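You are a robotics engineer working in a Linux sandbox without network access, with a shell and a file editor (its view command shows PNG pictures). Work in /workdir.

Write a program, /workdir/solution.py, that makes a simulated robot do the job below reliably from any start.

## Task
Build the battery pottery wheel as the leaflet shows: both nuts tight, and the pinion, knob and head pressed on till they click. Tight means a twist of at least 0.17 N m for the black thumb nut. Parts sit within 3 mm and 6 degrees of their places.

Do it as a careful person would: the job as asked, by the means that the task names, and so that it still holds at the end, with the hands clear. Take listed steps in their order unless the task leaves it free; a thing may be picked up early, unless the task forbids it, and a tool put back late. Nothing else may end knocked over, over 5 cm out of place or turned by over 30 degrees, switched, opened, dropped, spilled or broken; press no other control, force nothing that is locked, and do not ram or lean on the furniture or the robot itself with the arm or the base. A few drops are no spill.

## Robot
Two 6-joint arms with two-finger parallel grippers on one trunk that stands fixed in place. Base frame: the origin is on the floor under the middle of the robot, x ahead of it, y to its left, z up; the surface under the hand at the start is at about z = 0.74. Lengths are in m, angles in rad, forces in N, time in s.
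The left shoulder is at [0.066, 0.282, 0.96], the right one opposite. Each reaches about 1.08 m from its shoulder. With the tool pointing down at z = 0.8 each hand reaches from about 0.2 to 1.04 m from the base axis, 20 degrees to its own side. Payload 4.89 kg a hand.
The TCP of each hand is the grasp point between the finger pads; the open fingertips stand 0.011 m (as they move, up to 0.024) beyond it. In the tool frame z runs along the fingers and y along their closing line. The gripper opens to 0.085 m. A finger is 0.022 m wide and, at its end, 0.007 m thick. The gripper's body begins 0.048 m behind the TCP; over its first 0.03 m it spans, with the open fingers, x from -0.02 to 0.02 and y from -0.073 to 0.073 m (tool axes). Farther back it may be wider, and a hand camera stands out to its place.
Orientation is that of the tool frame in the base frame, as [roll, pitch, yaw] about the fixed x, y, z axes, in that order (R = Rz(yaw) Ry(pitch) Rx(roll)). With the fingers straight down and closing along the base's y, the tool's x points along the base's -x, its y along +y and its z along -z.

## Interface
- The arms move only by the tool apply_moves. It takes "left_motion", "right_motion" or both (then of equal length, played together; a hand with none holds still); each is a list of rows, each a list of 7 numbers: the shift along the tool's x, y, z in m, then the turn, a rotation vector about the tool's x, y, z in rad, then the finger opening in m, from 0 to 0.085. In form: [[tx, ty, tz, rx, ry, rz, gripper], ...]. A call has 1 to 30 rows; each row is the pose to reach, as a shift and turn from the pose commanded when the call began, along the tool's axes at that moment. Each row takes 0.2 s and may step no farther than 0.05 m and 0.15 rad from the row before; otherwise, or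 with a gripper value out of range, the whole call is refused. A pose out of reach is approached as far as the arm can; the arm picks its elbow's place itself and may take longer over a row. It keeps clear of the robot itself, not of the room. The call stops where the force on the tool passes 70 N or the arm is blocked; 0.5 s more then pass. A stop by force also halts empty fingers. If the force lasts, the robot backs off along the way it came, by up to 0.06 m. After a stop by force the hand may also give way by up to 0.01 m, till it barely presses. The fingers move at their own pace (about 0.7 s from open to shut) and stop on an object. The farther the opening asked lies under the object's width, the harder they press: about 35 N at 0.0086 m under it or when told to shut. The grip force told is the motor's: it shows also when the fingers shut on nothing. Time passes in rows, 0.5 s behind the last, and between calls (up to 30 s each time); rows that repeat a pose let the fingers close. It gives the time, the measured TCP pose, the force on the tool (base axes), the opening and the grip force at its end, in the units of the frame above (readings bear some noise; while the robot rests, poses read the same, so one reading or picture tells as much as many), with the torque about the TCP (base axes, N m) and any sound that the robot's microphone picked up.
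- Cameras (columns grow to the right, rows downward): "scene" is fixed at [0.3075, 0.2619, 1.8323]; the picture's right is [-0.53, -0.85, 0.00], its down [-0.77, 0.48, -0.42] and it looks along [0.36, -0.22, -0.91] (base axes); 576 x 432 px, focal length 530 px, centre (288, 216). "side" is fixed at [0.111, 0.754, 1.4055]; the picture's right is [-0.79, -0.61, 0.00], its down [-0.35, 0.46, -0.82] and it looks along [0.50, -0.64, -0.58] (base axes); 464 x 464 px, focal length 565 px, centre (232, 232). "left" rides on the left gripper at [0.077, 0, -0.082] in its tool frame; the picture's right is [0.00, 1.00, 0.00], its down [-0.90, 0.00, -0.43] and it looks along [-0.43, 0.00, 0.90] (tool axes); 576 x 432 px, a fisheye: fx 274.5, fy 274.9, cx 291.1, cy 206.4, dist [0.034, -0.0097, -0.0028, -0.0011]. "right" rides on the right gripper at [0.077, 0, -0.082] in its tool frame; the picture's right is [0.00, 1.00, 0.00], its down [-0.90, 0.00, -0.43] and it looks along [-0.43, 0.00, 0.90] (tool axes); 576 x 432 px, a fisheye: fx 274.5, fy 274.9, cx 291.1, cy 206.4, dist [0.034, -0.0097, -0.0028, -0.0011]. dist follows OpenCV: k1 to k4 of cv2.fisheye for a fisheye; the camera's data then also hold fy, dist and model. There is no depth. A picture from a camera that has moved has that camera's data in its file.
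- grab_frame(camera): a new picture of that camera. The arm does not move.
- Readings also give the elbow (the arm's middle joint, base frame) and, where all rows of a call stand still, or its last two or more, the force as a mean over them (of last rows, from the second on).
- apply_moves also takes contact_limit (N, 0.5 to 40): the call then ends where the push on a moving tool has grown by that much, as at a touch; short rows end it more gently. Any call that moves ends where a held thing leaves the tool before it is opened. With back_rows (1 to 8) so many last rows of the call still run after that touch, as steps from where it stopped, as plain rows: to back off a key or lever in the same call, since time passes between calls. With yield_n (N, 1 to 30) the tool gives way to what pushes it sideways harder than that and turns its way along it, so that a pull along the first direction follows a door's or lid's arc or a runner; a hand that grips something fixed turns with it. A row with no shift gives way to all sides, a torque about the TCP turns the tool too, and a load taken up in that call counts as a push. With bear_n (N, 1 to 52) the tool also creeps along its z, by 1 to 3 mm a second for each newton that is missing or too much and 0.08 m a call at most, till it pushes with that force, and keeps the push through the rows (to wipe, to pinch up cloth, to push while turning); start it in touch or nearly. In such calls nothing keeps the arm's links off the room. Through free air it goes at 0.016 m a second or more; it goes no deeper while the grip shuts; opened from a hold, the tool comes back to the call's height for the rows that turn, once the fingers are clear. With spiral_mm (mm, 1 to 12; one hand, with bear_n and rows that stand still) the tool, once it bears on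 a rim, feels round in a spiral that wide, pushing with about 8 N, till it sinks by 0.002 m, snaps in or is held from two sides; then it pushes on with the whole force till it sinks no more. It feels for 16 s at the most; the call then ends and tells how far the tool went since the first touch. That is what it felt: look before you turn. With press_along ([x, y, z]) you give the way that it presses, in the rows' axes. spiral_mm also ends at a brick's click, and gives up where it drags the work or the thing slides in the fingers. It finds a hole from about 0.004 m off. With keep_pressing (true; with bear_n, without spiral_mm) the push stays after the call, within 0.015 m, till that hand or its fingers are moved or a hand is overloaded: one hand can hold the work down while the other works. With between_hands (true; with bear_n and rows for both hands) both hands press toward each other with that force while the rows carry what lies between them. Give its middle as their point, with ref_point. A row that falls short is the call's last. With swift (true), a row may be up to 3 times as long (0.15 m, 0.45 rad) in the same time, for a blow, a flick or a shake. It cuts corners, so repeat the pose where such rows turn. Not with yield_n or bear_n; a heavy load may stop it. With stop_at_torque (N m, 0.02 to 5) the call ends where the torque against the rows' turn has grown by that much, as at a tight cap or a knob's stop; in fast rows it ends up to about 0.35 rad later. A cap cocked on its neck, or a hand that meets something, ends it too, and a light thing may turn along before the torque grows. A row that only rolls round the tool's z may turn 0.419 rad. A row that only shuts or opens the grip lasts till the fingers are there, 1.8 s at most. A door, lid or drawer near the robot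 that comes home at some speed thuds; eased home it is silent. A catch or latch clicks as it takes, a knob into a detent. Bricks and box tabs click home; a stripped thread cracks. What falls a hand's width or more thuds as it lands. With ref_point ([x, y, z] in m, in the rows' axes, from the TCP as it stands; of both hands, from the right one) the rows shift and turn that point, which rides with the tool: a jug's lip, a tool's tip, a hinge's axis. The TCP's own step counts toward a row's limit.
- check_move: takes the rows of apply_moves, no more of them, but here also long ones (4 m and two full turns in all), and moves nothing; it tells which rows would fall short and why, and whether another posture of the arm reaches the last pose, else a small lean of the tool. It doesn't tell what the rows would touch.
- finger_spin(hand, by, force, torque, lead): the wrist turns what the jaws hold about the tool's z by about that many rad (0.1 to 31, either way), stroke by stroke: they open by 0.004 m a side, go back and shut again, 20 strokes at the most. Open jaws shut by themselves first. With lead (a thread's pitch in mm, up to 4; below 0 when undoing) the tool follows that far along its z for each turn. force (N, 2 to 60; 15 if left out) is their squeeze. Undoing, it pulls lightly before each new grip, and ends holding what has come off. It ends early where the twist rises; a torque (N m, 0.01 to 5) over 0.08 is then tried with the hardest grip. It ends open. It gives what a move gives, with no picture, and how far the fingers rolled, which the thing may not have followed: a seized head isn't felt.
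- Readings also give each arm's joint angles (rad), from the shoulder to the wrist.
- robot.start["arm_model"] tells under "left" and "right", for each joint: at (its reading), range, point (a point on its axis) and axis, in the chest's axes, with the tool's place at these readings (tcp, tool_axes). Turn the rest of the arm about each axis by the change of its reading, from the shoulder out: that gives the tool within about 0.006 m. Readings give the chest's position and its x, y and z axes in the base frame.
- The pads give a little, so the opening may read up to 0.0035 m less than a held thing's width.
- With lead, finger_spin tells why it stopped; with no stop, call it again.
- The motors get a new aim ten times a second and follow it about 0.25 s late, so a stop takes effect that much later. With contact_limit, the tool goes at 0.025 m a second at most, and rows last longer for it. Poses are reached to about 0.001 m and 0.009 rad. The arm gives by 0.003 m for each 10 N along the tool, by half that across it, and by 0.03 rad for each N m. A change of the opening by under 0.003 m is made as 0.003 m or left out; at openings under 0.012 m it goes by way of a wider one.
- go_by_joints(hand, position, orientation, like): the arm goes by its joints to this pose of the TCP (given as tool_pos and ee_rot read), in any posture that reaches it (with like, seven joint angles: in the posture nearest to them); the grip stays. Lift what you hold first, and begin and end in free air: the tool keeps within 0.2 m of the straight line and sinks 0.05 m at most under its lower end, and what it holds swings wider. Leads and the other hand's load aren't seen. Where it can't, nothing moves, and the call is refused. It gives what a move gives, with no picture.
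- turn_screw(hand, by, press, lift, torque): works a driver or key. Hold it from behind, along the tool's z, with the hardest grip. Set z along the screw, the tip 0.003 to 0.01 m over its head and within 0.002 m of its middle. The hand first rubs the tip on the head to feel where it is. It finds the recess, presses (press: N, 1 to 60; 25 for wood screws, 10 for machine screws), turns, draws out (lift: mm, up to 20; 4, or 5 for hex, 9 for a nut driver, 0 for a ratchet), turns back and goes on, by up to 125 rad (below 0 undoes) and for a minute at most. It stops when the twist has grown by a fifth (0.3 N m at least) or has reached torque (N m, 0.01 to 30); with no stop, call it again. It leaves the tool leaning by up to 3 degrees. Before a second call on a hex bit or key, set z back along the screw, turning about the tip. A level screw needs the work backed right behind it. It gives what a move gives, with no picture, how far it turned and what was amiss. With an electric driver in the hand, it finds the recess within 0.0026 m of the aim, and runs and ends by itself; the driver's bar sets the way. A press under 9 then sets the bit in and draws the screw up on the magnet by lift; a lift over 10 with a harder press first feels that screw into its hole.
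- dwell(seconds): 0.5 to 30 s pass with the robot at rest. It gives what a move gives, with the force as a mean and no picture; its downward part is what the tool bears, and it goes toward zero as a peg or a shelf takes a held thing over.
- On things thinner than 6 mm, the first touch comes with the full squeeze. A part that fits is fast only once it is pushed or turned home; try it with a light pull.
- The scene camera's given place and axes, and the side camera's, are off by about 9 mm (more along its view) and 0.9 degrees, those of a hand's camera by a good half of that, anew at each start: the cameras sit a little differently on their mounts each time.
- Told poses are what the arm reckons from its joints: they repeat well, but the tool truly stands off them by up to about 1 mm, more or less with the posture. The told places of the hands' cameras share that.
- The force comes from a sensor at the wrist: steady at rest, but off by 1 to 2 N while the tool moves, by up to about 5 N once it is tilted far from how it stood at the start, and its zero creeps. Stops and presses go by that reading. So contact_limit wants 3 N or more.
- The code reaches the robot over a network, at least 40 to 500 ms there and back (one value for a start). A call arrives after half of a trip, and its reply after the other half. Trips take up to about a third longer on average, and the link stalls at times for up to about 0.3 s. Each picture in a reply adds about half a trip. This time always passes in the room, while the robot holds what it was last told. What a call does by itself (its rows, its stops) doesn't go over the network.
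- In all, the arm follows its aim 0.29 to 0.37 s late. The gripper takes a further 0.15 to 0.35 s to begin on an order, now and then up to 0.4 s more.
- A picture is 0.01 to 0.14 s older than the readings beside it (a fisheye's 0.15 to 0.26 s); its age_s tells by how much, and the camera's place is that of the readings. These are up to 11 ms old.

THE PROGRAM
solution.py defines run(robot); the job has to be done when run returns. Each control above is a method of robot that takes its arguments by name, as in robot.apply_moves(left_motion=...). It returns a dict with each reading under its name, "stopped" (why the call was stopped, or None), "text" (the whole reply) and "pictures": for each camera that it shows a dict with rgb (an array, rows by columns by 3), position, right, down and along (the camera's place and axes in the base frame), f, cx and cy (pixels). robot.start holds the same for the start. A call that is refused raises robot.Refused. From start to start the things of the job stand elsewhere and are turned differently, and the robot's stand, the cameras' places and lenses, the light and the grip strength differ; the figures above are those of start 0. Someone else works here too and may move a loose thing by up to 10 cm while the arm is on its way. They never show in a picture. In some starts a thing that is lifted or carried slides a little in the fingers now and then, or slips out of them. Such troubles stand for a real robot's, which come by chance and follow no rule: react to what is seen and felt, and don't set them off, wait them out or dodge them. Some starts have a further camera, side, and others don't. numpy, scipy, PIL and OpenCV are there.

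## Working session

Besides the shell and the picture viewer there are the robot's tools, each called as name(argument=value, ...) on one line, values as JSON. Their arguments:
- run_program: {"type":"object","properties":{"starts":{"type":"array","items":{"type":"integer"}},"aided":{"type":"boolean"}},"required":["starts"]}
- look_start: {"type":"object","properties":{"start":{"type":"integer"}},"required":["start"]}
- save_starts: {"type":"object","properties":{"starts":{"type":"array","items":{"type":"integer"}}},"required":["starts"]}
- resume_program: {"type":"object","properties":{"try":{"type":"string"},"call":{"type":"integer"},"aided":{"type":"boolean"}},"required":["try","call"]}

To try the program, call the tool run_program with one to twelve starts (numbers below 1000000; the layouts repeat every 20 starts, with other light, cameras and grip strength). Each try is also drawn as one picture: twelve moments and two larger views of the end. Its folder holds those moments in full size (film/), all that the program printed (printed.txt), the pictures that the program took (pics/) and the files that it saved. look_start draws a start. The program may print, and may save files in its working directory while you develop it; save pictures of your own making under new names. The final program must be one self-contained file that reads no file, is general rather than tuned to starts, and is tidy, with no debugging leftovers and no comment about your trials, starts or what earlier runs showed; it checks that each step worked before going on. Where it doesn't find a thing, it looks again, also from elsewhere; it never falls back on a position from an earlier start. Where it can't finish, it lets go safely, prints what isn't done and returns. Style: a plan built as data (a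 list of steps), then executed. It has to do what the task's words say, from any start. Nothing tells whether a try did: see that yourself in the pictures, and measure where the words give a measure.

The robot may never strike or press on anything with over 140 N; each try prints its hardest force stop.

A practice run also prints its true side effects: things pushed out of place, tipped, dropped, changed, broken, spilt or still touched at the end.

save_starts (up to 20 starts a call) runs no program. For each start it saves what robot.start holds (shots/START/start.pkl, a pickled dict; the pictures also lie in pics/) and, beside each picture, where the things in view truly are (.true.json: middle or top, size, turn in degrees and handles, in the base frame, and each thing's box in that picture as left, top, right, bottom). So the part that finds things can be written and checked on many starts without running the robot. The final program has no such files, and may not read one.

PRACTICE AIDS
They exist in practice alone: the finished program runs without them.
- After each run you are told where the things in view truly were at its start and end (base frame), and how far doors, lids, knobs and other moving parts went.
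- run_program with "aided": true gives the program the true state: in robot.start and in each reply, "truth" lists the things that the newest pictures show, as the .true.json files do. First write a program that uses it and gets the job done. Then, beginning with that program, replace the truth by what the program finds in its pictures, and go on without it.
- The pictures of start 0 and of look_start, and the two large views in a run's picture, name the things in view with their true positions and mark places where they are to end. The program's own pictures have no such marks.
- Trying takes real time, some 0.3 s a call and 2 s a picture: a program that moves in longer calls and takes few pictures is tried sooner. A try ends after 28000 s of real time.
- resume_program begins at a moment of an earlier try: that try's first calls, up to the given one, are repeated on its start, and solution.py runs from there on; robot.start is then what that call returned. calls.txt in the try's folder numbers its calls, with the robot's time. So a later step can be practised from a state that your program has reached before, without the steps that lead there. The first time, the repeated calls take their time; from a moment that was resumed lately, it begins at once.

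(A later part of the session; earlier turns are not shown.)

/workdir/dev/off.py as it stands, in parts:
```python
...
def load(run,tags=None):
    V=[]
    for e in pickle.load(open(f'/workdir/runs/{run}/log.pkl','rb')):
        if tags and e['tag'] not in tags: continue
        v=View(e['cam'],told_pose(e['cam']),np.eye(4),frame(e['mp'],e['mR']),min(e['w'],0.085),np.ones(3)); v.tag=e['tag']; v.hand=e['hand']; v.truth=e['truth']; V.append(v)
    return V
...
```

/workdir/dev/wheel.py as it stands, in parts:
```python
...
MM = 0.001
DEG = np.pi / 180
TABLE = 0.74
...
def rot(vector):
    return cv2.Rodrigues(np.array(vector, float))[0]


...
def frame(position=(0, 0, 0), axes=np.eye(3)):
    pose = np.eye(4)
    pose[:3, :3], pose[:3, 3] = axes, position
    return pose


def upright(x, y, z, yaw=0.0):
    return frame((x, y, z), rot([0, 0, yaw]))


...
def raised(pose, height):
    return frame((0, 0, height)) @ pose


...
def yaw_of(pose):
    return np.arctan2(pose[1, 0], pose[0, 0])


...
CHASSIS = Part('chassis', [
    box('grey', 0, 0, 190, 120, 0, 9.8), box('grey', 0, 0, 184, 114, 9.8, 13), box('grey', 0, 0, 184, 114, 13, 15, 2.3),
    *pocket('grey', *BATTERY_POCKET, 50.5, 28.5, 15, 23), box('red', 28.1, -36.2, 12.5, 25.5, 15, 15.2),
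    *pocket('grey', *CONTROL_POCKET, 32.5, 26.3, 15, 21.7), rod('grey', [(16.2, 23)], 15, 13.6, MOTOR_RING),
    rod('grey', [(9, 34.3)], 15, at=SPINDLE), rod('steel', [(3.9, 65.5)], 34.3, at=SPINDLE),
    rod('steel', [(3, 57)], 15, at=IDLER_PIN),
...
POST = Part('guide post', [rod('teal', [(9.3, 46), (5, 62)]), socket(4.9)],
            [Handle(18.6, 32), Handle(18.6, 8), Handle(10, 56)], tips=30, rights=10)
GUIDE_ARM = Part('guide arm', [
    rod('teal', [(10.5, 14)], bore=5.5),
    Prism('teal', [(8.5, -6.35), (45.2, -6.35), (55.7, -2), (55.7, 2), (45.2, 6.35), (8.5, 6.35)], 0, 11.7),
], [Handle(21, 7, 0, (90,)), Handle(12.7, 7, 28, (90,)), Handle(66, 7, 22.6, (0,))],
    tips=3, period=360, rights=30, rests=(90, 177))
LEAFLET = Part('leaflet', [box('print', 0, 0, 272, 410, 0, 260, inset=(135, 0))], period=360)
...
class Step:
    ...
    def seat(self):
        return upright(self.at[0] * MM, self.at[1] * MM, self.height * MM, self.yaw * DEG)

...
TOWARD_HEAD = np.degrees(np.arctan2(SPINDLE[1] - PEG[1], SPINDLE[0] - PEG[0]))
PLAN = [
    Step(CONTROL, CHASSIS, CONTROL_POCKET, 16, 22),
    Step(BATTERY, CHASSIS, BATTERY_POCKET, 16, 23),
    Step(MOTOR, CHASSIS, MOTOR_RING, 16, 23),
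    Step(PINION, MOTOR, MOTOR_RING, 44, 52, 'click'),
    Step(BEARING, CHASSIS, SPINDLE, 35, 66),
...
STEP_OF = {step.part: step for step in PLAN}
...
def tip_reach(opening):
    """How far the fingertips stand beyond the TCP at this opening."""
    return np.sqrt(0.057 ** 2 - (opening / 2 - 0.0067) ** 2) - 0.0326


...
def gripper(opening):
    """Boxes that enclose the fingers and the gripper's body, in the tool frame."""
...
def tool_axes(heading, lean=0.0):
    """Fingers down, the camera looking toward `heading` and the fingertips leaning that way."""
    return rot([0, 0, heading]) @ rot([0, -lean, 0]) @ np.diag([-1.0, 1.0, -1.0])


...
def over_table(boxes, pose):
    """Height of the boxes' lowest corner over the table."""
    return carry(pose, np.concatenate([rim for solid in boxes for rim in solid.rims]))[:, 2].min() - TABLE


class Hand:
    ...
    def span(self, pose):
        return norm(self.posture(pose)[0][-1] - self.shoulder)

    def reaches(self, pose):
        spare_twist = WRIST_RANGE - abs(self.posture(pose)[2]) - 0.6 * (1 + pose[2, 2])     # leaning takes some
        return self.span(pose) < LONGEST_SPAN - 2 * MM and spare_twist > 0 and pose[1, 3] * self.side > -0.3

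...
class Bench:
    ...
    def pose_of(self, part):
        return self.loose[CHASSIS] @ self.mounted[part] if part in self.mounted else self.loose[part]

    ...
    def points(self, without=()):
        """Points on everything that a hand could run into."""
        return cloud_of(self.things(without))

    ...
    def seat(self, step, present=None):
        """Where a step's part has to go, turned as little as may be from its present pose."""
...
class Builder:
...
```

```bash
cd /workdir; cat dev/src/65_bench.py dev/exp.py dev/harness.py; cat tmp/s1.py
```

```text
# ---------------------------------------------------------------- what stands where

SURE = 0.13                 # least rating at which a part counts as seen
LIKELY = 0.045              # the same for one that is known to have gone astray
PILE = 0.13                 # no fallen part lies higher than this over the table


class Bench:
    """The table and the poses of all things whose place is known."""

    def __init__(self):
        self.table = None       # its outline
        self.loose = {}         # in the base frame; the chassis and the leaflet are among them
        self.mounted = {}       # in the frame of the chassis
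        self.last_seen = {}     # of the things that went astray

    def pose_of(self, part):
        return self.loose[CHASSIS] @ self.mounted[part] if part in self.mounted else self.loose[part]

    def things(self, without=()):
        parts = [*self.loose, *(self.mounted if CHASSIS in self.loose else ())]
        return [(part, self.pose_of(part)) for part in parts if part not in without]

    def missing(self):
        return [part for part in (CHASSIS, *STEP_OF) if part not in self.loose and part not in self.mounted]

    def unmount(self, part):
        self.loose[part] = self.loose[CHASSIS] @ self.mounted.pop(part)

    def points(self, without=()):
        """Points on everything that a hand could run into."""
        return cloud_of(self.things(without))

    def around(self, part, pose):
        return neighbours(self.things(), part, pose)

    def backdrops(self, views):
        return [Backdrop(view, self.things(), self.table) for view in views]

    def grid(self, low, high, step, headway=0.0):
        """A lattice that fills a box, and which of its points are over the table and over what stands on it."""
        points = lattice(low, high, step)
        lowest = points[:, :, :1]
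        heights = headroom(lowest.reshape(-1, 3), self.things()).reshape(lowest.shape[:3]) + points[..., 2] - low[2]
        return points, (inland(self.table, lowest) > 0) & (heights > headway)

    def spots(self, part, source):
        """Places on the table that have room for a part, the handiest first."""
        grid = lattice(self.table.min(0), self.table.max(0), 0.025).reshape(-1, 2)
        grid = grid[inland(self.table, grid) > part.radius + 0.04]
        room = cKDTree(self.points([part])[:, :2]).query(grid)[0] - part.high[1]
        costs = norm(grid - source[:2, 3], axis=1) + 1.5 * norm(grid - (0.6, 0), axis=1) - 6 * np.minimum(room, 0.05)
        return grid[[i for i in np.argsort(costs) if room[i] > 15 * MM][:80]]

    def seat(self, step, present=None):
        """Where a step's part has to go, turned as little as may be from its present pose."""
        part, seat = step.part, self.loose[CHASSIS] @ step.seat
        if step.onto in self.mounted:
            seat[:2, 3] = (self.pose_of(step.onto) @ inv(STEP_OF[step.onto].seat) @ step.seat)[:2, 3]
        wanted, yaw = yaw_of(seat), yaw_of(seat if present is None else present)
        if step.meshes:
            other = self.pose_of(step.meshes)
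            toward = np.arctan2(*(other - seat)[1::-1, 3])
            wanted = toward + part.period * (DEG / 2 - (yaw_of(other) - toward - np.pi) / step.meshes.period)
        if part.keyed or step.meshes:
            yaw += wrap(wanted - yaw, part.period * DEG)
        return upright(*seat[:3, 3], yaw)

    def lined_up(self, step, pose, distance, lean):
        """Whether a step's part is in its seat or straight over it, within a distance and a lean."""
        seat = self.seat(step, pose)
        turned = step.part.keyed and abs(wrap(yaw_of(pose) - yaw_of(seat))) > 4 * DEG
        return apart(pose, seat) < distance and lean_of(pose) < lean and not turned

    def sight(self, views, part, distance, **options):
        """(rating, pose) of a part within about a distance of its known pose."""
        pose = self.pose_of(part)
        return rate(views, part, pose, freedom(part, pose, distance), self.around(part, pose), **options)

    def sight_wheel(self, views):
        """Measures where the chassis with all its parts stands; tells whether it is about where it was."""
        model = [(part.solids, self.pose_of(part)) for part in (CHASSIS, *self.mounted)]
        others = neighbours(self.loose.items(), CHASSIS, self.loose[CHASSIS])
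        pose, support = fit(views, model, [0.004, 0.004, 0, 0, 0, 0.05], others, reaches=WIDE_REACHES)
        note('chassis', support, inv(self.loose[CHASSIS]) @ pose)
        if support > 0.2:
            self.loose[CHASSIS] = pose
        return support > 0.2

    def check_wheel(self, views):
        if not self.sight_wheel(views):
            raise Lost(CHASSIS, self.loose.pop(CHASSIS))

    def forget_gone(self, views):
        """Strikes out the loose things whose places these views show to be empty; tells whether there were any."""
        gone = []
        for part, pose in self.loose.items():
            others = neighbours(self.loose.items(), part, pose) if part is CHASSIS else self.around(part, pose)
            good = [view for view in views if view.shows(carry(pose, part.cloud[::5]), others).mean() > 0.85
                    and unit(view.eye - pose[:3, 3])[2] > 0.7]
            if not good or part is LEAFLET or part is CHASSIS and COVER in self.missing():
                continue
            least = SURE / 2 if standing(pose) else LIKELY / 4
            if not (self.sight_wheel(good) if part is CHASSIS else self.sight(good, part, 0.003)[0] > least):
                note('gone', part.name)
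                gone.append(part)
        for part in gone:
            del self.loose[part]
        return bool(gone)

    def enter(self, matches, least):
        """Enters the good ones among (rating, pose, part), each part and each place once."""
        for rating, pose, part in sorted(matches, key=lambda match: -match[0]):
            taken = any(norm(carry(at, thing.middle) - carry(pose, part.middle)) < 9 * MM
                        for thing, at in self.loose.items() if thing.colour == part.colour)
            if rating > least and part not in self.loose and not taken:
                reversed_ = part.reversible and pose[:3, 2] @ self.last_seen.get(part, pose)[:3, 2] < -0.5
                self.loose[part] = part.overturned(pose) if reversed_ else pose
                note('found', part.name, rating, self.loose[part])

    def find_standing(self, views, parts):
        """Looks in the views for parts that stand upright on the table."""
        known, backdrops, matches = self.things(), self.backdrops(views), []
        for part in parts:
            shown = COVER if part is CHASSIS and COVER in self.mounted else part
            within = np.eye(4) if shown is part else self.mounted[shown]
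            level = TABLE + within[2, 3] + shown.core[2]
            if part is LEAFLET:
                points, yaws = lattice((0.95, -0.2, level), (1.1, 0.2, level), 0.15).reshape(-1, 3), [0]
            else:
                step = max(3 * MM, part.radius / 12)
                grid = self.grid((*self.table.min(0), level), (*self.table.max(0), level), step)
                points = candidates(backdrops, shown, *grid, 3 if part.radius > 0.04 else 6)
                yaws = np.arange(0, part.period, 20) * DEG if part.keyed else [0]
            for point in points:
                rating, pose = match_standing(backdrops, shown, point, yaws, known)
                matches.append((rating, pose @ inv(within), part))
        self.enter(matches, SURE)

    def traces(self, views, part, count, near=None, reach=0.0):
        """(rating, pose) of a part in any pose at the likeliest points round a place or anywhere on the table."""
        known, backdrops = self.things(), self.backdrops(views)
        low, high = (self.table.min(0), self.table.max(0)) if near is None else (near - reach, near + reach)
        step, size = max(3 * MM, part.radius / 10, (high - low).max() / 180), norm(part.high - part.middle)
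        points, allowed = self.grid((*low, TABLE + 4 * MM), (*high, TABLE + PILE), step, 3 * MM)
        distance = cKDTree(self.points([LEAFLET])).query(points, distance_upper_bound=size)[0]
        allowed &= (distance > 3 * MM) & (np.minimum(distance, points[..., 2] - TABLE) < size)
        on_wheel = (abs(carry(inv(self.loose[CHASSIS]), points)) < CHASSIS.high + (0, 0, 1)).all(-1)
        points = [point for region in (on_wheel, ~on_wheel)
                  for point in candidates(backdrops, part, points, allowed & region, count)]
        matches = [match_fallen(backdrops, part, point, known) for point in points]
        note('traces', part.name, *[x for point, match in zip(points, matches) for x in (point * 1000, match[0])])
        return sorted(matches, key=lambda match: -match[0])

    def identify(self, views, part, near):
        """Looks in close views of a place for a part, or another missing one of its colour."""
        alike = {other.name: other for other in [*self.missing(), part] if other.colour == part.colour}
        self.enter([(*match, other) for other in alike.values()
                    for match in self.traces(views, other, 2, near, 0.02 + part.radius)[:1]], LIKELY)


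"""Practice drops: the program lets each part go on purpose, to try its recovery."""
import harness, wheel, numpy as np
from wheel import *
from harness import note, STATE
def install(rng,share=1.0,only=None):
    done=set(); orig=Builder.line_up
    def line_up(self,hand,step,place):
        part=step.part
        if part not in done and (only is None or part.name in only):
            done.add(part)
            if rng.random()<share:
                load=hand.load
                over=raised(self.bench.seat(step,place@load.held),step.rise+20*MM)@inv(load.held)
                t=1.0 if rng.random()<0.45 else rng.uniform(0.1,0.95)
                lean=rng.choice([0,0,15,35])*DEG; a=rng.uniform(0,6.28)
                start=hand.pose; way=hand.between(start,over,0.005); tgt=way[int(t*(len(way)-1))].copy()
                tgt[2,3]=max(over[2,3],start[2,3]+0.08); tgt[:2,3]+=rng.uniform(-0.03,0.03,2)
                if part is COVER: lean=0
                tgt[:3,:3]=rot(lean*np.array([np.cos(a),np.sin(a),0]))@tgt[:3,:3]
                pts=self.bench.points()
                while min(hand.room(tgt,load.width+0.012,pts),clearance(part.bounds,tgt@load.held,pts))<0.012: tgt=raised(tgt,0.005)
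                tgt=hand.nearest_reached(tgt)
                self.travel(hand,tgt)
                note('DROP',part.name,float(t),float(lean/DEG),(tgt@load.held)[:3,3]*1000,'in chassis',(inv(self.bench.loose[CHASSIS])@tgt@load.held)[:3,3]*1000)
                hand.load=None; hand.opening=min(0.085,load.width+0.014)
                d=unit(np.r_[(over-start)[:2,3],0])*0.008
                hand.play([hand.nearest_reached(frame(d*k)@tgt) for k in (1,2,3,4)]); hand.set_opening(0)
                hand.load=load; hand.check_hold()
        return orig(self,hand,step,place)
    Builder.line_up=line_up
def steps(builder,last=None):
    for step in PLAN:
        if step.part in builder.bench.mounted: continue
        needs=[p for p in (step.onto,step.meshes,SLEEVE if step.part is IDLER else None,BEARING if step.part is SPINDLE_GEAR else None,COVER if PLAN.index(step)>8 else None) if p not in (None,CHASSIS)]
        if any(p not in builder.bench.mounted for p in needs): print('skip',step.part.name); continue
        try: builder.carry_out(step)
        except (Hopeless,Trouble) as e: note('FAILED',step.part.name,e); print('FAILED',step.part.name,e,STATE['n'])
        if step.part.name==last: break
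    builder.stand_back()
def drops(seed=0,share=1.0,only=None,last=None):
    def body(robot):
        install(np.random.default_rng([seed,int(abs(robot.start['left_tool_pos'][0])*1e4)]),share,only)
        builder=Builder(robot); builder.survey(); steps(builder,last)
    return body
def resume(run,call,last=None,**drop):
    def body(robot):
        if drop: install(np.random.default_rng(drop.pop('seed',0)),**drop)
        builder=Builder(robot); harness.restore(builder,run,call); steps(builder,last)
    return body
def tilts(): 
    return [(t['name'][-4:],t.get('tilt'),round(t['centre'][2]*1000)) for t in STATE['last'] or [] if 'guide' in t['name']]
def arms(variants,res=None):
    def body(robot):
        b=Builder(robot); S=STEP_OF; bench=b.bench
        if res: harness.restore(b,*res)
        else:
            b.survey()
            for p in (COVER,*NUTS): b.carry_out(S[p])
        for k,(ps,as_) in enumerate(variants):
            S[POST].snug,S[GUIDE_ARM].snug=ps,as_; note('VARIANT',ps,as_)
            b.carry_out(S[GUIDE_ARM]); t0=tilts()
            if k<2: robot.dwell(seconds=30); robot.dwell(seconds=30); robot.grab_frame(camera='scene')
            print(ps,as_,t0,tilts(),b.setbacks)
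            if k<len(variants)-1:
                bench.unmount(GUIDE_ARM); b.setbacks=2; b.attempt(b.restand,S[GUIDE_ARM],False); bench.unmount(POST)
        b.stand_back()
    return body
"""Development wrapper: logs notes, calls and views."""
import os; os.environ['OMP_NUM_THREADS']=os.environ['OPENBLAS_NUM_THREADS']='1'
import sys,pickle,time,traceback; sys.path.insert(0,'/workdir/dev')
import off, wheel, numpy as np, cv2
from off import six
STATE={'clock':0,'n':0,'pics':0,'truth':{}}
ALL=[wheel.CHASSIS,wheel.LEAFLET]+[st.part for st in wheel.PLAN]
def fmt(a):
    if isinstance(a,np.ndarray): return str((six(a) if a.shape==(4,4) else a).round(1)).replace('  ',' ').replace('  ',' ')
    if isinstance(a,float): return f'{a:.4g}' if abs(a)<0.1 else f'{a:.2f}'
    return str(a)[:70]
def note(*a,show=None):
    if a[0]=='found' and STATE['n']>30:
        p=next(q for q in ALL if q.name==a[1]); mid=wheel.carry(a[3],p.middle)
        ts=[t for t in STATE['truth'].values() if off.NAMES.get(t['name']) is p or 'nut' in t['name'] and 'nut' in p.name]
        if ts:
            t=min(ts,key=lambda t:np.linalg.norm(t['centre']-mid)); a=(*a,'lean',float(np.degrees(wheel.lean_of(a[3]))),'| err',(mid-t['centre'])*1000,'tilt',t.get('tilt'))
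    with open('notes.txt','a') as f: f.write(f"[{STATE['n']} {STATE['clock']:.0f}s p{STATE['pics']}] "+' '.join(fmt(x) for x in a)+'\n')
    if show:
        os.makedirs('ov',exist_ok=True); v,p,T=show
        cv2.imwrite(f"ov/{STATE['pics']:03d}_{p.name.replace(' ','')}.jpg",off.overlay(v,p.solids,T,300,margin=14)[...,::-1])
wheel.note=note
class Spy:
    def __init__(s,r): s.r=r; s.start=r.start; s.Refused=r.Refused; s.see(r.start)
    def see(s,o):
        for t in o.get('truth') or []: STATE['truth'][t['name'] if 'nut' not in t['name'] else (round(t['centre'][0],2),round(t['centre'][1],2))]=t
    def __getattr__(s,n):
        def call(**k):
            o=getattr(s.r,n)(**k); STATE['n']+=1; STATE['clock']=o.get('clock',STATE['clock']); s.see(o)
            if n=='grab_frame': STATE['pics']+=1; STATE['last']=o.get('truth')
            else:
                h='left' if 'left_motion' in k or k.get('hand')=='left' else 'right'
                extra=[l for l in o['text'].split('\n') if not l.startswith(('left','right','chest','clock'))]
                ks=[x for x in o if not x.startswith(('left','right','chest')) and x not in('clock','text','stopped','pictures','truth')]
                with open('calls.log','a') as f: f.write(f"[{STATE['n']} {STATE['clock']:.1f}] {n} {h} { {a:(b if 'motion' not in a else len(b)) for a,b in k.items()} } p={o[h+'_tool_pos']} F={o[h+'_force']} M={o[h+'_wrist_torque']} w={o[h+'_gripper_width']} g={o[h+'_finger_force']} {extra} {ks}\n")
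            return o
        return call
VIEWS=[]
_look=wheel.Hand.look
def look(self):
    v=_look(self)
    if self.load:
        for t in STATE.get('last') or []:
            if (off.NAMES.get(t['name']) is self.load.part or 'nut' in t['name'] and 'nut' in self.load.part.name) and t['centre'][2]>0.775 and np.linalg.norm(t['centre']-v.tool[:3,3])<0.08:
                note('   truth in hand',(wheel.carry(np.linalg.inv(v.tool),t['centre'])-wheel.carry(self.load.held,self.load.part.middle))*1000,'tilt',t.get('tilt'))
    VIEWS.append(dict(n=STATE['pics'],call=STATE['n'],hand=self.name,pose=v.pose,told=v.told,tool=v.tool,w=self.width,focal=v.focal,centre=v.centre,dist=v.distortion,truth=STATE.get('last'))); return v
wheel.Hand.look=look
def run(robot,body=None):
    t0=time.time(); c0=time.process_time()
    try: (body or wheel.run)(Spy(robot))
    except Exception as e: print('EXC',repr(e),traceback.extract_tb(e.__traceback__)[-1][1:3]); traceback.print_exc(file=open('trace.txt','w'))
    pickle.dump(VIEWS,open('views.pkl','wb'))
    print('sim',STATE['clock'],'real',round(time.time()-t0),'cpu',round(time.process_time()-c0),'pics',STATE['pics'])

CK={}
_attempt=wheel.Builder.attempt
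def attempt(self,*a):
    b=self.bench
    CK[STATE['n']]=dict(loose={ALL.index(p):T.copy() for p,T in b.loose.items()},mounted={ALL.index(p):T.copy() for p,T in b.mounted.items()},table=b.table,
        hands=[dict(mount=h.mount,height_error=h.height_error,brackets=list(h.brackets),pose=h.pose,opening=h.opening) for h in self.hands],pics=STATE['pics'])
    pickle.dump(CK,open('ck.pkl','wb'))
    return _attempt(self,*a)
wheel.Builder.attempt=attempt
def restore(builder,run,call):
    c=pickle.load(open(f'/workdir/runs/{run}/ck.pkl','rb'))[call]; b=builder.bench
    b.loose={ALL[i]:T for i,T in c['loose'].items()}; b.mounted={ALL[i]:T for i,T in c['mounted'].items()}; b.table=c['table']
    for h,d in zip(builder.hands,c['hands']): h.__dict__.update(d)
    STATE['n']=call; STATE['pics']=c['pics']
import sys,json,glob; sys.path.insert(0,'dev'); import harness,pickle
from wheel import *
class R: pass
for s in range(20):
    r=R(); r.start=pickle.load(open(f'shots/{s}/start.pkl','rb'))
    ts=[t for f in glob.glob(f'shots/{s}/pics/*.true.json') for t in (lambda j: j if isinstance(j,list) else j['things'])(json.load(open(f))) if 'chassis' in t['name']]
    t=ts[0]; b=Builder(r); bench=b.bench; bench.loose[CHASSIS]=upright(*t['centre'][:2],TABLE,t['yaw']*DEG)
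    bench.loose[LEAFLET]=upright(1.08,0,TABLE,0)
    for st in PLAN: bench.mounted[st.part]=st.seat
    bench.mounted[GUIDE_ARM]=STEP_OF[GUIDE_ARM].seat@frame((3*MM,0,1.5*MM),rot([0,8*DEG,0]))
    pts=bench.points([POST,LEAFLET]); post=bench.pose_of(POST); d=yaw_of(bench.loose[CHASSIS])+TOWARD_HEAD*DEG; out=[]
    for hand in b.hands:
      for turn,lean,h,depth,play in product((90,-90,70,-70,110,-110),(45,55,62,-45,-55,-62),(14,18,22,26),(6,),(10,)):
        axes=tool_axes(d+turn*DEG,lean*DEG); w=18.6*MM
        tool=backed(frame(carry(post,(0,0,h*MM))+axes[:,2]*depth*MM,axes),tip_reach(w))
        c=grip_cost(hand,tool,w,0.04,pts,play*MM)
        if c<np.inf: out.append((round(float(c),1),hand.name[0],turn,lean,h,round(hand.room(tool,w+play*MM,pts)*1000,1)))
    print(s,t['centre'][:2],t['yaw'],len(out),sorted(out)[:2])
```

```bash
cd /workdir; cat dev/src/30_vision.py; ls runs; cat tmp/ed.py tmp/g1.py
```

```text
# ---------------------------------------------------------------- pictures

WIDE_REACHES = (6, 4, 2.5, 1.5, 1, 1)       # pixels within which a fit looks for edges, round by round
STRESS_HUE = 1.3 * np.eye(3) - 0.6 / 3      # weighs changes of hue more than changes of brightness


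def tip_reach(opening):
    """How far the fingertips stand beyond the TCP at this opening."""
    return np.sqrt(0.057 ** 2 - (opening / 2 - 0.0067) ** 2) - 0.0326


@lru_cache(100)
def gripper(opening):
    """Boxes that enclose the fingers and the gripper's body, in the tool frame."""
    half, tip = opening / 2 / MM, tip_reach(opening) / MM
    fingers = [link for s in (-1, 1) for link in (
        box('black', 0, s * (half + 4), 22.5, 8, tip - 20, tip),
        box('black', 0, s * (half + 7), 22.5, 14, tip - 42, tip - 20),
        box('black', 0, s * (half + 19), 40, 38, -70, tip - 35))]
    return fingers + [box('black', 0, 0, 76, 130, -160, -50)]


def sample(image, pixels):
    flat = pixels.reshape(-1, 2).astype(np.float32)
    rows = np.zeros((len(flat) // 1024 + 1, 1024, 2), np.float32)
    rows.reshape(-1, 2)[:len(flat)] = flat
    values = cv2.remap(image, rows, None, cv2.INTER_LINEAR, borderMode=cv2.BORDER_REPLICATE)
    return values.reshape(-1, *image.shape[2:])[:len(flat)].reshape(*pixels.shape[:-1], *image.shape[2:])


def told_pose(picture):
    u, _, vt = np.linalg.svd(np.c_[picture['right'], picture['down'], picture['along']])
    return frame(picture['position'], u @ vt)


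class View:
    """A picture of a hand's fisheye camera, with the fingers that stand in it."""

    def __init__(self, picture, told, mount, tool, opening, usual_gain):
        self.rgb = picture['rgb']
        self.told, self.pose, self.tool = told, told @ mount, tool
        self.screens = [(gripper(opening), tool)]       # the fingers and what they hold
        self.focal = np.array([picture['f'], picture['fy']])
        self.centre = np.array([picture['cx'], picture['cy']])
        self.distortion = [*picture['dist'][::-1], 1]
        self.gain = self.exposure(usual_gain)
        self.light = {}     # on the level faces of each material: below 0 is shade, 1 is glare
        smooth = cv2.GaussianBlur((self.rgb @ STRESS_HUE).astype(np.float32), (0, 0), 0.6)
        self.slopes = [cv2.Scharr(smooth, -1, 1 - k, k, scale=1 / 32) for k in (0, 1)]

    @property
    def eye(self):
        return self.pose[:3, 3]

    def exposure(self, usual):
        """How bright each channel is, judged by the bare table if enough of it shows."""
        pixels = lattice((0, 0), np.array(self.rgb.shape[1::-1]) - 1, 5).reshape(-1, 2)
        colours, (x, y, _) = sample(self.rgb, pixels) + 1.0, self.on_table(self.rays(pixels)).T
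        red, green, blue = colours.T
        wooden = ((abs(red / green - 1.35) < 0.22) | (red > 250)) & (abs(blue / green - 0.68) < 0.13) & (green > 45)
        wooden &= (x > 0.45) & (x < 1.15) & (abs(y) < 0.6) & self.inside(pixels)
        if wooden.mean() < 0.03:
            return usual
        wood = np.median(colours[wooden], axis=0)
        gain, clipped = wood / WOOD, wood > 248
        return np.where(clipped, np.maximum(gain, gain[~clipped].mean()), gain)

    def on_table(self, rays):
        return self.eye + rays * (TABLE - self.eye[2]) / np.minimum(rays[..., 2:], -1e-6)

    def pixels(self, local):
        across = np.maximum(np.hypot(local[..., 0], local[..., 1]), 1e-9)
        angle = np.minimum(np.arctan2(across, local[..., 2]), 1.5)
        scale = angle * np.polyval(self.distortion, angle * angle) / across
        return self.centre + self.focal * local[..., :2] * scale[..., None]

    def project(self, points):
        return self.pixels(carry(inv(self.pose), points))

    def rays(self, pixels):
        flat = (pixels - self.centre) / self.focal
        angle = bent = norm(flat, axis=-1, keepdims=True)
        for _ in range(4):
            angle = bent / np.polyval(self.distortion, angle * angle)
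        return np.concatenate([unit(flat) * np.sin(angle), np.cos(angle)], -1) @ self.pose[:3, :3].T

    def inside(self, pixels):
        framed = ((pixels > 3) & (pixels < np.array(self.rgb.shape[1::-1]) - 4)).all(-1)
        return framed & (norm(pixels - self.centre, axis=-1) < 1.03 * self.focal[0])

    def shows(self, points, others=()):
        """Which of the points are in the picture and hidden neither by the hand nor by other things."""
        depth = cast([*self.screens, *others], self.eye, unit(points - self.eye))[0]
        return self.inside(self.project(points)) & (depth > norm(points - self.eye, axis=1) - 0.4 * MM)

    def window(self, part, pose, margin):
        """Corners of the rectangle of pixels round a part."""
        pixels = self.project(carry(pose, part.cloud))
        return pixels.min(0) - margin, pixels.max(0) + margin

    def colours(self, scene, which, level):
        """The colours in which a scene on the table should show, given what `cast` found."""
        looks = []
        for colour in [solid.colour for solids, _ in scene for solid in solids]:
            (top, wall, glaring), light = np.array(COLOURS[colour]), self.light.get(colour, 0)
            looks.append((wall, top + light * (glaring - top if light > 0 else top)))
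        wall, top = np.moveaxis(np.array(looks + [(WOOD, WOOD)])[which], 1, 0)
        return np.minimum((wall + level[:, None] * (top - wall)) * self.gain, 255)

    def paint(self, scene, pixels):
        return self.colours(scene, *cast(scene, self.eye, self.rays(pixels))[1:])

    def edges(self, model, others):
        """The edges of a model that show in this view: points, normals and the step in colour across them."""
        scene, points, tangents = [*model, *others], [], []
        for solids, pose in model:
            step = max(MM, norm(pose[:3, 3] - self.eye) * 2.5 / self.focal[0])
            local_points, local_tangents = outline(solids, carry(inv(pose), self.eye), step)
            points.append(carry(pose, local_points))
            tangents.append(local_tangents @ pose[:3, :3].T)
        points, tangents = np.concatenate(points), np.concatenate(tangents)
        pixels, seen = self.project(points), self.shows(points, scene)
        normals = unit(self.project(points + 0.1 * MM * tangents) - pixels) @ [[0, 1], [-1, 0]]
        points, pixels, normals = points[seen], pixels[seen], normals[seen]
        sides = self.paint(scene, np.r_[pixels + 0.7 * normals, pixels - 0.7 * normals])
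        steps = (sides[:len(points)] - sides[len(points):]) @ STRESS_HUE
        plain = norm(steps, axis=1) > 15
        return points[plain], normals[plain], unit(steps[plain])

    def contrast(self, pixels, normals, steps):
        """Strength of the edges at these pixels, as far as they run and change colour as expected."""
        gx, gy = (sample(slope, pixels) for slope in self.slopes)
        agreeing = np.maximum(((gx * normals[..., :1] + gy * normals[..., 1:]) * steps).sum(-1), 0)
        return agreeing ** 3 / ((gx * gx + gy * gy).sum(-1) + 1e-6)

    def nearest_edge(self, pixels, normals, steps, reach):
        """Offset along each normal to the best edge within about `reach` pixels, and its weight."""
        offsets = np.arange(-np.ceil(4 * reach) - 2, np.ceil(4 * reach) + 3) / 2
        probes = pixels[:, None] + offsets[:, None] * normals[:, None]
        strength = self.contrast(probes, normals[:, None], steps[:, None])
        before, peak, after = strength[:, :-2], strength[:, 1:-1], strength[:, 2:]
        merit = peak * (peak >= before) * (peak > after) * np.exp(-0.5 * (offsets[1:-1] / reach) ** 2)
        best = np.arange(len(pixels)), merit.argmax(1)
        before, peak, after, found = before[best], peak[best], after[best], merit[best] > 0
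        offset = found * (offsets[best[1] + 1] + 0.25 * (before - after) / np.minimum(before - 2 * peak + after, -1e-6))
        return offset, found * peak ** 2 / (peak ** 2 + 16) / (1 + (1.5 * offset / reach) ** 2)


def fit(views, model, spread, others=(), reaches=(3, 2, 1.5, 1, 1), mount_spread=None):
    """Moves a model, a list of (solids, pose), as one body until its edges lie on those in the views.

    `spread` tells how far its first member may be expected to shift along and turn about the base's axes. With
    `mount_spread` the camera's error on its mount is solved for too, and is put into the views.
    Returns the first member's pose and the share of the model's edges that the views bear out.
    """
    spread = np.r_[spread, np.zeros(6) if mount_spread is None else mount_spread]
    pivot, free, state = frame(model[0][1][:3, 3]), np.flatnonzero(spread), np.zeros(12)

    def pixels(view, points, state):
        camera = view.pose if mount_spread is None else view.told @ nudge(state[6:])
        return view.pixels(carry(inv(camera) @ pivot @ nudge(state[:6]), points))

    if mount_spread is not None:
        mount = inv(views[0].told) @ views[0].pose
        state[6:] = *mount[:3, 3], *turn_of(mount)
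    for reach in reaches:
        now = pivot @ nudge(state[:6])
        normal = np.diag(spread[free] ** -2.0)
        pull, weights = -normal @ state[free], []
        for view in views:
            points, normals, steps = view.edges([(solids, now @ inv(pivot) @ pose) for solids, pose in model], others)
            points = carry(inv(now), points)
            at = pixels(view, points, state)
            offset, weight = view.nearest_edge(at, normals, steps, reach)
            rates = np.array([((pixels(view, points, state + 1e-6 * np.eye(12)[i]) - at) * normals).sum(1) * 1e6
                              for i in free])
            normal, pull = normal + (rates * weight) @ rates.T, pull + rates @ (weight * offset)
            weights.append(weight)
        state[free] += np.linalg.solve(normal, pull)
        for view in views if mount_spread is not None else ():
            view.pose = view.told @ nudge(state[6:])
    weights = np.concatenate(weights)
    return pivot @ nudge(state[:6]) @ inv(pivot) @ model[0][1], weights.sum() / (len(weights) + 5)


def freedom(part, pose, distance, angle=0.15):
    """The spread for `fit` of a part that can slide and turn on what it rests on."""
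    return np.array([distance, distance, 0, 0, 0, angle * (part.period > 0 or lean_of(pose) > 1e-3)])


002_start0
003_start12
004_start12
005_start12
006_start0
006_start1
006_start2
006_start3
006_start4
006_start5
007_start0
008_start1
008_start2
008_start4
008_start7
009_start10
009_start3
009_start4
009_start5
009_start6
009_start7
009_start8
009_start9
010_start9
011_start0
011_start2
011_start5
011_start9
012_start0
012_start13
012_start17
012_start3
013_start0
014_start21
014_start24
014_start26
014_start27
015_start21
015_start22
015_start23
015_start25
015_start28
015_start30
015_start31
015_start34
016_start23
018_start41
018_start43
018_start52
018_start55
019_start30
019_start41
020_start30
020_start41
021_start30
021_start41
022_start28
022_start41
023_start72
023_start73
023_start74
023_start75
023_start76
023_start77
023_start78
023_start79
def sub(path,a,b,n=1):
    path=path if '/' in path else __import__('glob').glob(f'/workdir/dev/src/{path}*')[0]
    s=open(path).read(); assert s.count(a)>=1,(path,a); open(path,'w').write(s.replace(a,b) if n==0 else s.replace(a,b,n))
def between(path,a,b,new):
    path=path if '/' in path else __import__('glob').glob(f'/workdir/dev/src/{path}*')[0]
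    s=open(path).read(); i=s.index(a); j=s.index(b,i) if b else len(s); open(path,'w').write(s[:i]+new+s[j:])
import sys,pickle,glob,numpy as np
for f in sorted(glob.glob('runs/*/views.pkl')):
    V=pickle.load(open(f,'rb'))
    last=[(v['n'],t) for v in V for t in (v.get('truth') or []) if 'arm' in t['name'] and t['centre'][2]>0.84 and t['centre'][2]<0.865]
    post=[(v['n'],t) for v in V for t in (v.get('truth') or []) if 'post' in t['name'] and 0.83<t['centre'][2]<0.84]
    if last: print(f.split('/')[1],[(n,t.get('tilt'),round(t['centre'][2]*1000,1)) for n,t in last[-6:]],'post',[(t.get('tilt'),round(t['centre'][2]*1000,1)) for n,t in post[-2:]])
print(last[-1])
```

```bash
cd /workdir; cat > tmp/s2.py <<'EOF'
import sys,json,glob,time; sys.path.insert(0,'dev'); import harness,pickle
from wheel import *
class R: pass
def pushes(foot, radius, heading):
    for aside, turn, lean, roll in product((0, 15, -15, 30, -30), (0, 90, 180, 270), (6, 20, 35), range(-45, 46, 15)):
        course = rot([0, 0, heading + aside * DEG])
        axes = course @ rot([roll * DEG, 0, 0]) @ rot([0, -lean * DEG, 0]) @ tool_axes(turn * DEG)
        edge = np.round(course[:, 0] @ axes[:, :2]) * (11 * MM, 7 * MM)
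        point = foot + course @ (-radius, 0, 4 * MM + 11 * MM * abs(np.sin(roll * DEG)))
        yield (abs(aside)/10+abs(roll)/30+lean/30,aside,turn,lean,roll), course[:, 0], frame(point - axes @ (*edge, tip_reach(0)), axes)
for s in range(20):
    r=R(); r.start=pickle.load(open(f'shots/{s}/start.pkl','rb'))
    ts=[t for f in glob.glob(f'shots/{s}/pics/*.true.json') for t in (lambda j: j if isinstance(j,list) else j['things'])(json.load(open(f))) if 'chassis' in t['name']]
    t=ts[0]; b=Builder(r); bench=b.bench; bench.loose[CHASSIS]=upright(*t['centre'][:2],TABLE,t['yaw']*DEG)
    bench.loose[LEAFLET]=upright(1.08,0,TABLE,0)
    for st in PLAN: bench.mounted[st.part]=st.seat
    bench.mounted[GUIDE_ARM]=STEP_OF[GUIDE_ARM].seat@frame((1*MM,0,1.5*MM),rot([0,4*DEG,0]))
    pts=bench.points([LEAFLET]); post=bench.pose_of(POST); d=yaw_of(bench.loose[CHASSIS])+TOWARD_HEAD*DEG; out=[]
    t0=time.time()
    for hand in b.hands:
      for c,dirn,tool in pushes(post[:3,3],9.3*MM,d):
        st=frame(-6*MM*dirn)@tool
        if hand.reaches(st) and hand.reaches(raised(st,0.04)) and hand.reaches(tool):
            room=hand.room(st,0,pts)
            if room>3.5*MM and hand.room(tool,0,pts[pts[:,2]>post[2,3]+0.02])>0.5*MM: out.append((round(c[0],1),hand.name[0],*c[1:],round(room*1000,1),round(hand.span(st),3)))
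    print(s,t['centre'][:2],t['yaw'],len(out),[tuple(map(lambda x: float(x) if not isinstance(x,str) else x,o)) for o in sorted(out)[:2]],round(time.time()-t0,1))
EOF
python tmp/s2.py
```

```text
0 [0.569, 0.11] 97.0 0 [] 2.4
1 [0.74, 0.15] -90.0 0 [] 0.8
2 [0.69, -0.05] -90.0 0 [] 1.0
3 [0.725, 0.042] -93.0 0 [] 0.8
4 [0.787, 0.136] 91.0 0 [] 0.9
5 [0.795, -0.035] -2.0 0 [] 0.4
6 [0.769, 0.055] -114.0 0 [] 1.1
7 [0.799, 0.171] -168.0 0 [] 1.3
8 [0.613, 0.04] 93.0 0 [] 1.6
9 [0.764, 0.043] -95.0 0 [] 0.7
10 [0.544, 0.168] 154.0 0 [] 1.7
11 [0.69, 0.1] -90.0 0 [] 1.0
12 [0.747, 0.117] -92.0 0 [] 1.0
13 [0.743, 0.019] -90.0 0 [] 0.8
14 [0.579, 0.042] -83.0 0 [] 1.6
15 [0.796, 0.046] -86.0 0 [] 0.6
16 [0.772, 0.139] 81.0 0 [] 1.1
17 [0.781, 0.067] -162.0 0 [] 1.3
18 [0.74, 0.05] -90.0 0 [] 1.1
19 [0.746, 0.124] -91.0 0 [] 0.9
```

```bash
cd /workdir; cat > tmp/s2.py <<'EOF'
import sys,json,glob,time; sys.path.insert(0,'dev'); import harness,pickle
from wheel import *
class R: pass
def pushes(foot, radius, heading):
    for aside, turn, lean, roll in product((0, 15, -15, 30, -30), (0, 90, 180, 270), (4, 15, 25), range(-60, 61, 15)):
        course = rot([0, 0, heading + aside * DEG])
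        axes = course @ rot([roll * DEG, 0, 0]) @ rot([0, -lean * DEG, 0]) @ tool_axes(turn * DEG)
        edge = np.round(course[:, 0] @ axes[:, :2]) * (11 * MM, 7 * MM)
        tool = frame(foot - radius * course[:, 0] - axes @ (*edge, tip_reach(0)), axes)
        h = 2.5*MM - (over_table(gripper(0)[:1]+gripper(0)[3:4], tool) + TABLE - foot[2])
        if h<15*MM: yield (abs(aside)/10+abs(roll)/30+lean/30,aside,turn,lean,roll,round(h*1000)), course[:, 0], raised(tool,h)
for s in range(20):
    r=R(); r.start=pickle.load(open(f'shots/{s}/start.pkl','rb'))
    ts=[t for f in glob.glob(f'shots/{s}/pics/*.true.json') for t in (lambda j: j if isinstance(j,list) else j['things'])(json.load(open(f))) if 'chassis' in t['name']]
    t=ts[0]; b=Builder(r); bench=b.bench; bench.loose[CHASSIS]=upright(*t['centre'][:2],TABLE,t['yaw']*DEG)
    bench.loose[LEAFLET]=upright(1.08,0,TABLE,0)
    for st in PLAN: bench.mounted[st.part]=st.seat
    bench.mounted[GUIDE_ARM]=STEP_OF[GUIDE_ARM].seat@frame((1*MM,0,1.5*MM),rot([0,4*DEG,0]))
    pts=bench.points([LEAFLET]); post=bench.pose_of(POST); d=yaw_of(bench.loose[CHASSIS])+TOWARD_HEAD*DEG; out=[]
    t0=time.time(); hi=pts[pts[:,2]>post[2,3]+0.001]
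    for hand in b.hands:
      for c,dirn,tool in pushes(post[:3,3],9.3*MM,d):
        st=frame(-4*MM*dirn)@tool
        if hand.reaches(st) and hand.reaches(raised(st,0.04)) and hand.reaches(tool):
            room=hand.room(st,0,hi)
            if room>2*MM and hand.room(st,0,pts)>2*MM and hand.room(tool,0,pts[pts[:,2]>post[2,3]+0.03])>1.5*MM: out.append((round(c[0],1),hand.name[0],*c[1:],round(room*1000,1),round(hand.span(st),3)))
    print(s,t['centre'][:2],t['yaw'],len(out),[tuple(map(lambda x: float(x) if not isinstance(x,str) else x,o)) for o in sorted(out)[:2]],round(time.time()-t0,1))
EOF
python tmp/s2.py
```

```text
0 [0.569, 0.11] 97.0 59 [(2.1, 'l', 0.0, 90.0, 4.0, 60.0, 13.0, 3.0, 0.354), (2.1, 'l', 0.0, 270.0, 4.0, 60.0, 13.0, 3.0, 0.354)] 1.1
1 [0.74, 0.15] -90.0 13 [(3.8, 'l', -15.0, 90.0, 25.0, -45.0, 15.0, 2.6, 0.633), (3.8, 'l', -15.0, 270.0, 25.0, -45.0, 15.0, 2.6, 0.633)] 0.6
2 [0.69, -0.05] -90.0 17 [(3.8, 'l', -15.0, 90.0, 25.0, -45.0, 15.0, 2.6, 0.737), (3.8, 'l', -15.0, 270.0, 25.0, -45.0, 15.0, 2.6, 0.737)] 0.7
3 [0.725, 0.042] -93.0 15 [(3.8, 'l', -15.0, 90.0, 25.0, -45.0, 15.0, 2.6, 0.682), (3.8, 'l', -15.0, 270.0, 25.0, -45.0, 15.0, 2.6, 0.682)] 0.7
4 [0.787, 0.136] 91.0 57 [(2.1, 'l', 0.0, 90.0, 4.0, 60.0, 13.0, 3.0, 0.497), (2.1, 'r', 0.0, 90.0, 4.0, 60.0, 13.0, 3.0, 0.647)] 0.9
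5 [0.795, -0.035] -2.0 33 [(2.1, 'l', 0.0, 90.0, 4.0, 60.0, 13.0, 3.0, 0.652), (2.1, 'l', 0.0, 270.0, 4.0, 60.0, 13.0, 3.0, 0.652)] 0.5
6 [0.769, 0.055] -114.0 14 [(3.8, 'l', -15.0, 270.0, 25.0, -45.0, 15.0, 2.6, 0.638), (3.8, 'r', -15.0, 270.0, 25.0, -45.0, 15.0, 2.6, 0.553)] 0.7
7 [0.799, 0.171] -168.0 49 [(2.1, 'r', 0.0, 90.0, 4.0, 60.0, 13.0, 3.0, 0.793), (2.1, 'r', 0.0, 270.0, 4.0, 60.0, 13.0, 3.0, 0.793)] 0.9
8 [0.613, 0.04] 93.0 57 [(2.1, 'l', 0.0, 90.0, 4.0, 60.0, 13.0, 3.0, 0.424), (2.1, 'l', 0.0, 270.0, 4.0, 60.0, 13.0, 3.0, 0.424)] 1.0
9 [0.764, 0.043] -95.0 11 [(3.8, 'l', -15.0, 90.0, 25.0, -45.0, 15.0, 2.6, 0.703), (3.8, 'l', -15.0, 270.0, 25.0, -45.0, 15.0, 2.6, 0.703)] 0.6
10 [0.544, 0.168] 154.0 68 [(2.1, 'l', 0.0, 90.0, 4.0, 60.0, 13.0, 3.0, 0.552), (2.1, 'l', 0.0, 270.0, 4.0, 60.0, 13.0, 3.0, 0.552)] 1.1
11 [0.69, 0.1] -90.0 19 [(3.8, 'l', -15.0, 90.0, 25.0, -45.0, 15.0, 2.6, 0.626), (3.8, 'l', -15.0, 270.0, 25.0, -45.0, 15.0, 2.6, 0.626)] 0.7
12 [0.747, 0.117] -92.0 11 [(3.8, 'l', -15.0, 90.0, 25.0, -45.0, 15.0, 2.6, 0.652), (3.8, 'l', -15.0, 270.0, 25.0, -45.0, 15.0, 2.6, 0.652)] 0.6
13 [0.743, 0.019] -90.0 15 [(3.8, 'l', -15.0, 90.0, 25.0, -45.0, 15.0, 2.6, 0.721), (3.8, 'l', -15.0, 270.0, 25.0, -45.0, 15.0, 2.6, 0.721)] 0.6
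14 [0.579, 0.042] -83.0 46 [(2.1, 'l', 0.0, 270.0, 4.0, 60.0, 13.0, 3.0, 0.766), (2.3, 'r', 0.0, 270.0, 25.0, 45.0, 15.0, 2.7, 0.802)] 0.9
15 [0.796, 0.046] -86.0 11 [(3.8, 'l', -15.0, 90.0, 25.0, -45.0, 15.0, 2.6, 0.756), (3.8, 'l', -15.0, 270.0, 25.0, -45.0, 15.0, 2.6, 0.756)] 0.5
16 [0.772, 0.139] 81.0 56 [(2.1, 'l', 0.0, 90.0, 4.0, 60.0, 13.0, 3.0, 0.464), (2.1, 'r', 0.0, 90.0, 4.0, 60.0, 13.0, 3.0, 0.669)] 0.8
17 [0.781, 0.067] -162.0 45 [(2.1, 'r', 0.0, 90.0, 4.0, 60.0, 13.0, 3.0, 0.781), (2.1, 'r', 0.0, 270.0, 4.0, 60.0, 13.0, 3.0, 0.781)] 0.8
18 [0.74, 0.05] -90.0 13 [(3.8, 'l', -15.0, 90.0, 25.0, -45.0, 15.0, 2.6, 0.697), (3.8, 'l', -15.0, 270.0, 25.0, -45.0, 15.0, 2.6, 0.697)] 0.6
19 [0.746, 0.124] -91.0 11 [(3.8, 'l', -15.0, 90.0, 25.0, -45.0, 15.0, 2.6, 0.65), (3.8, 'l', -15.0, 270.0, 25.0, -45.0, 15.0, 2.6, 0.65)] 0.6
```

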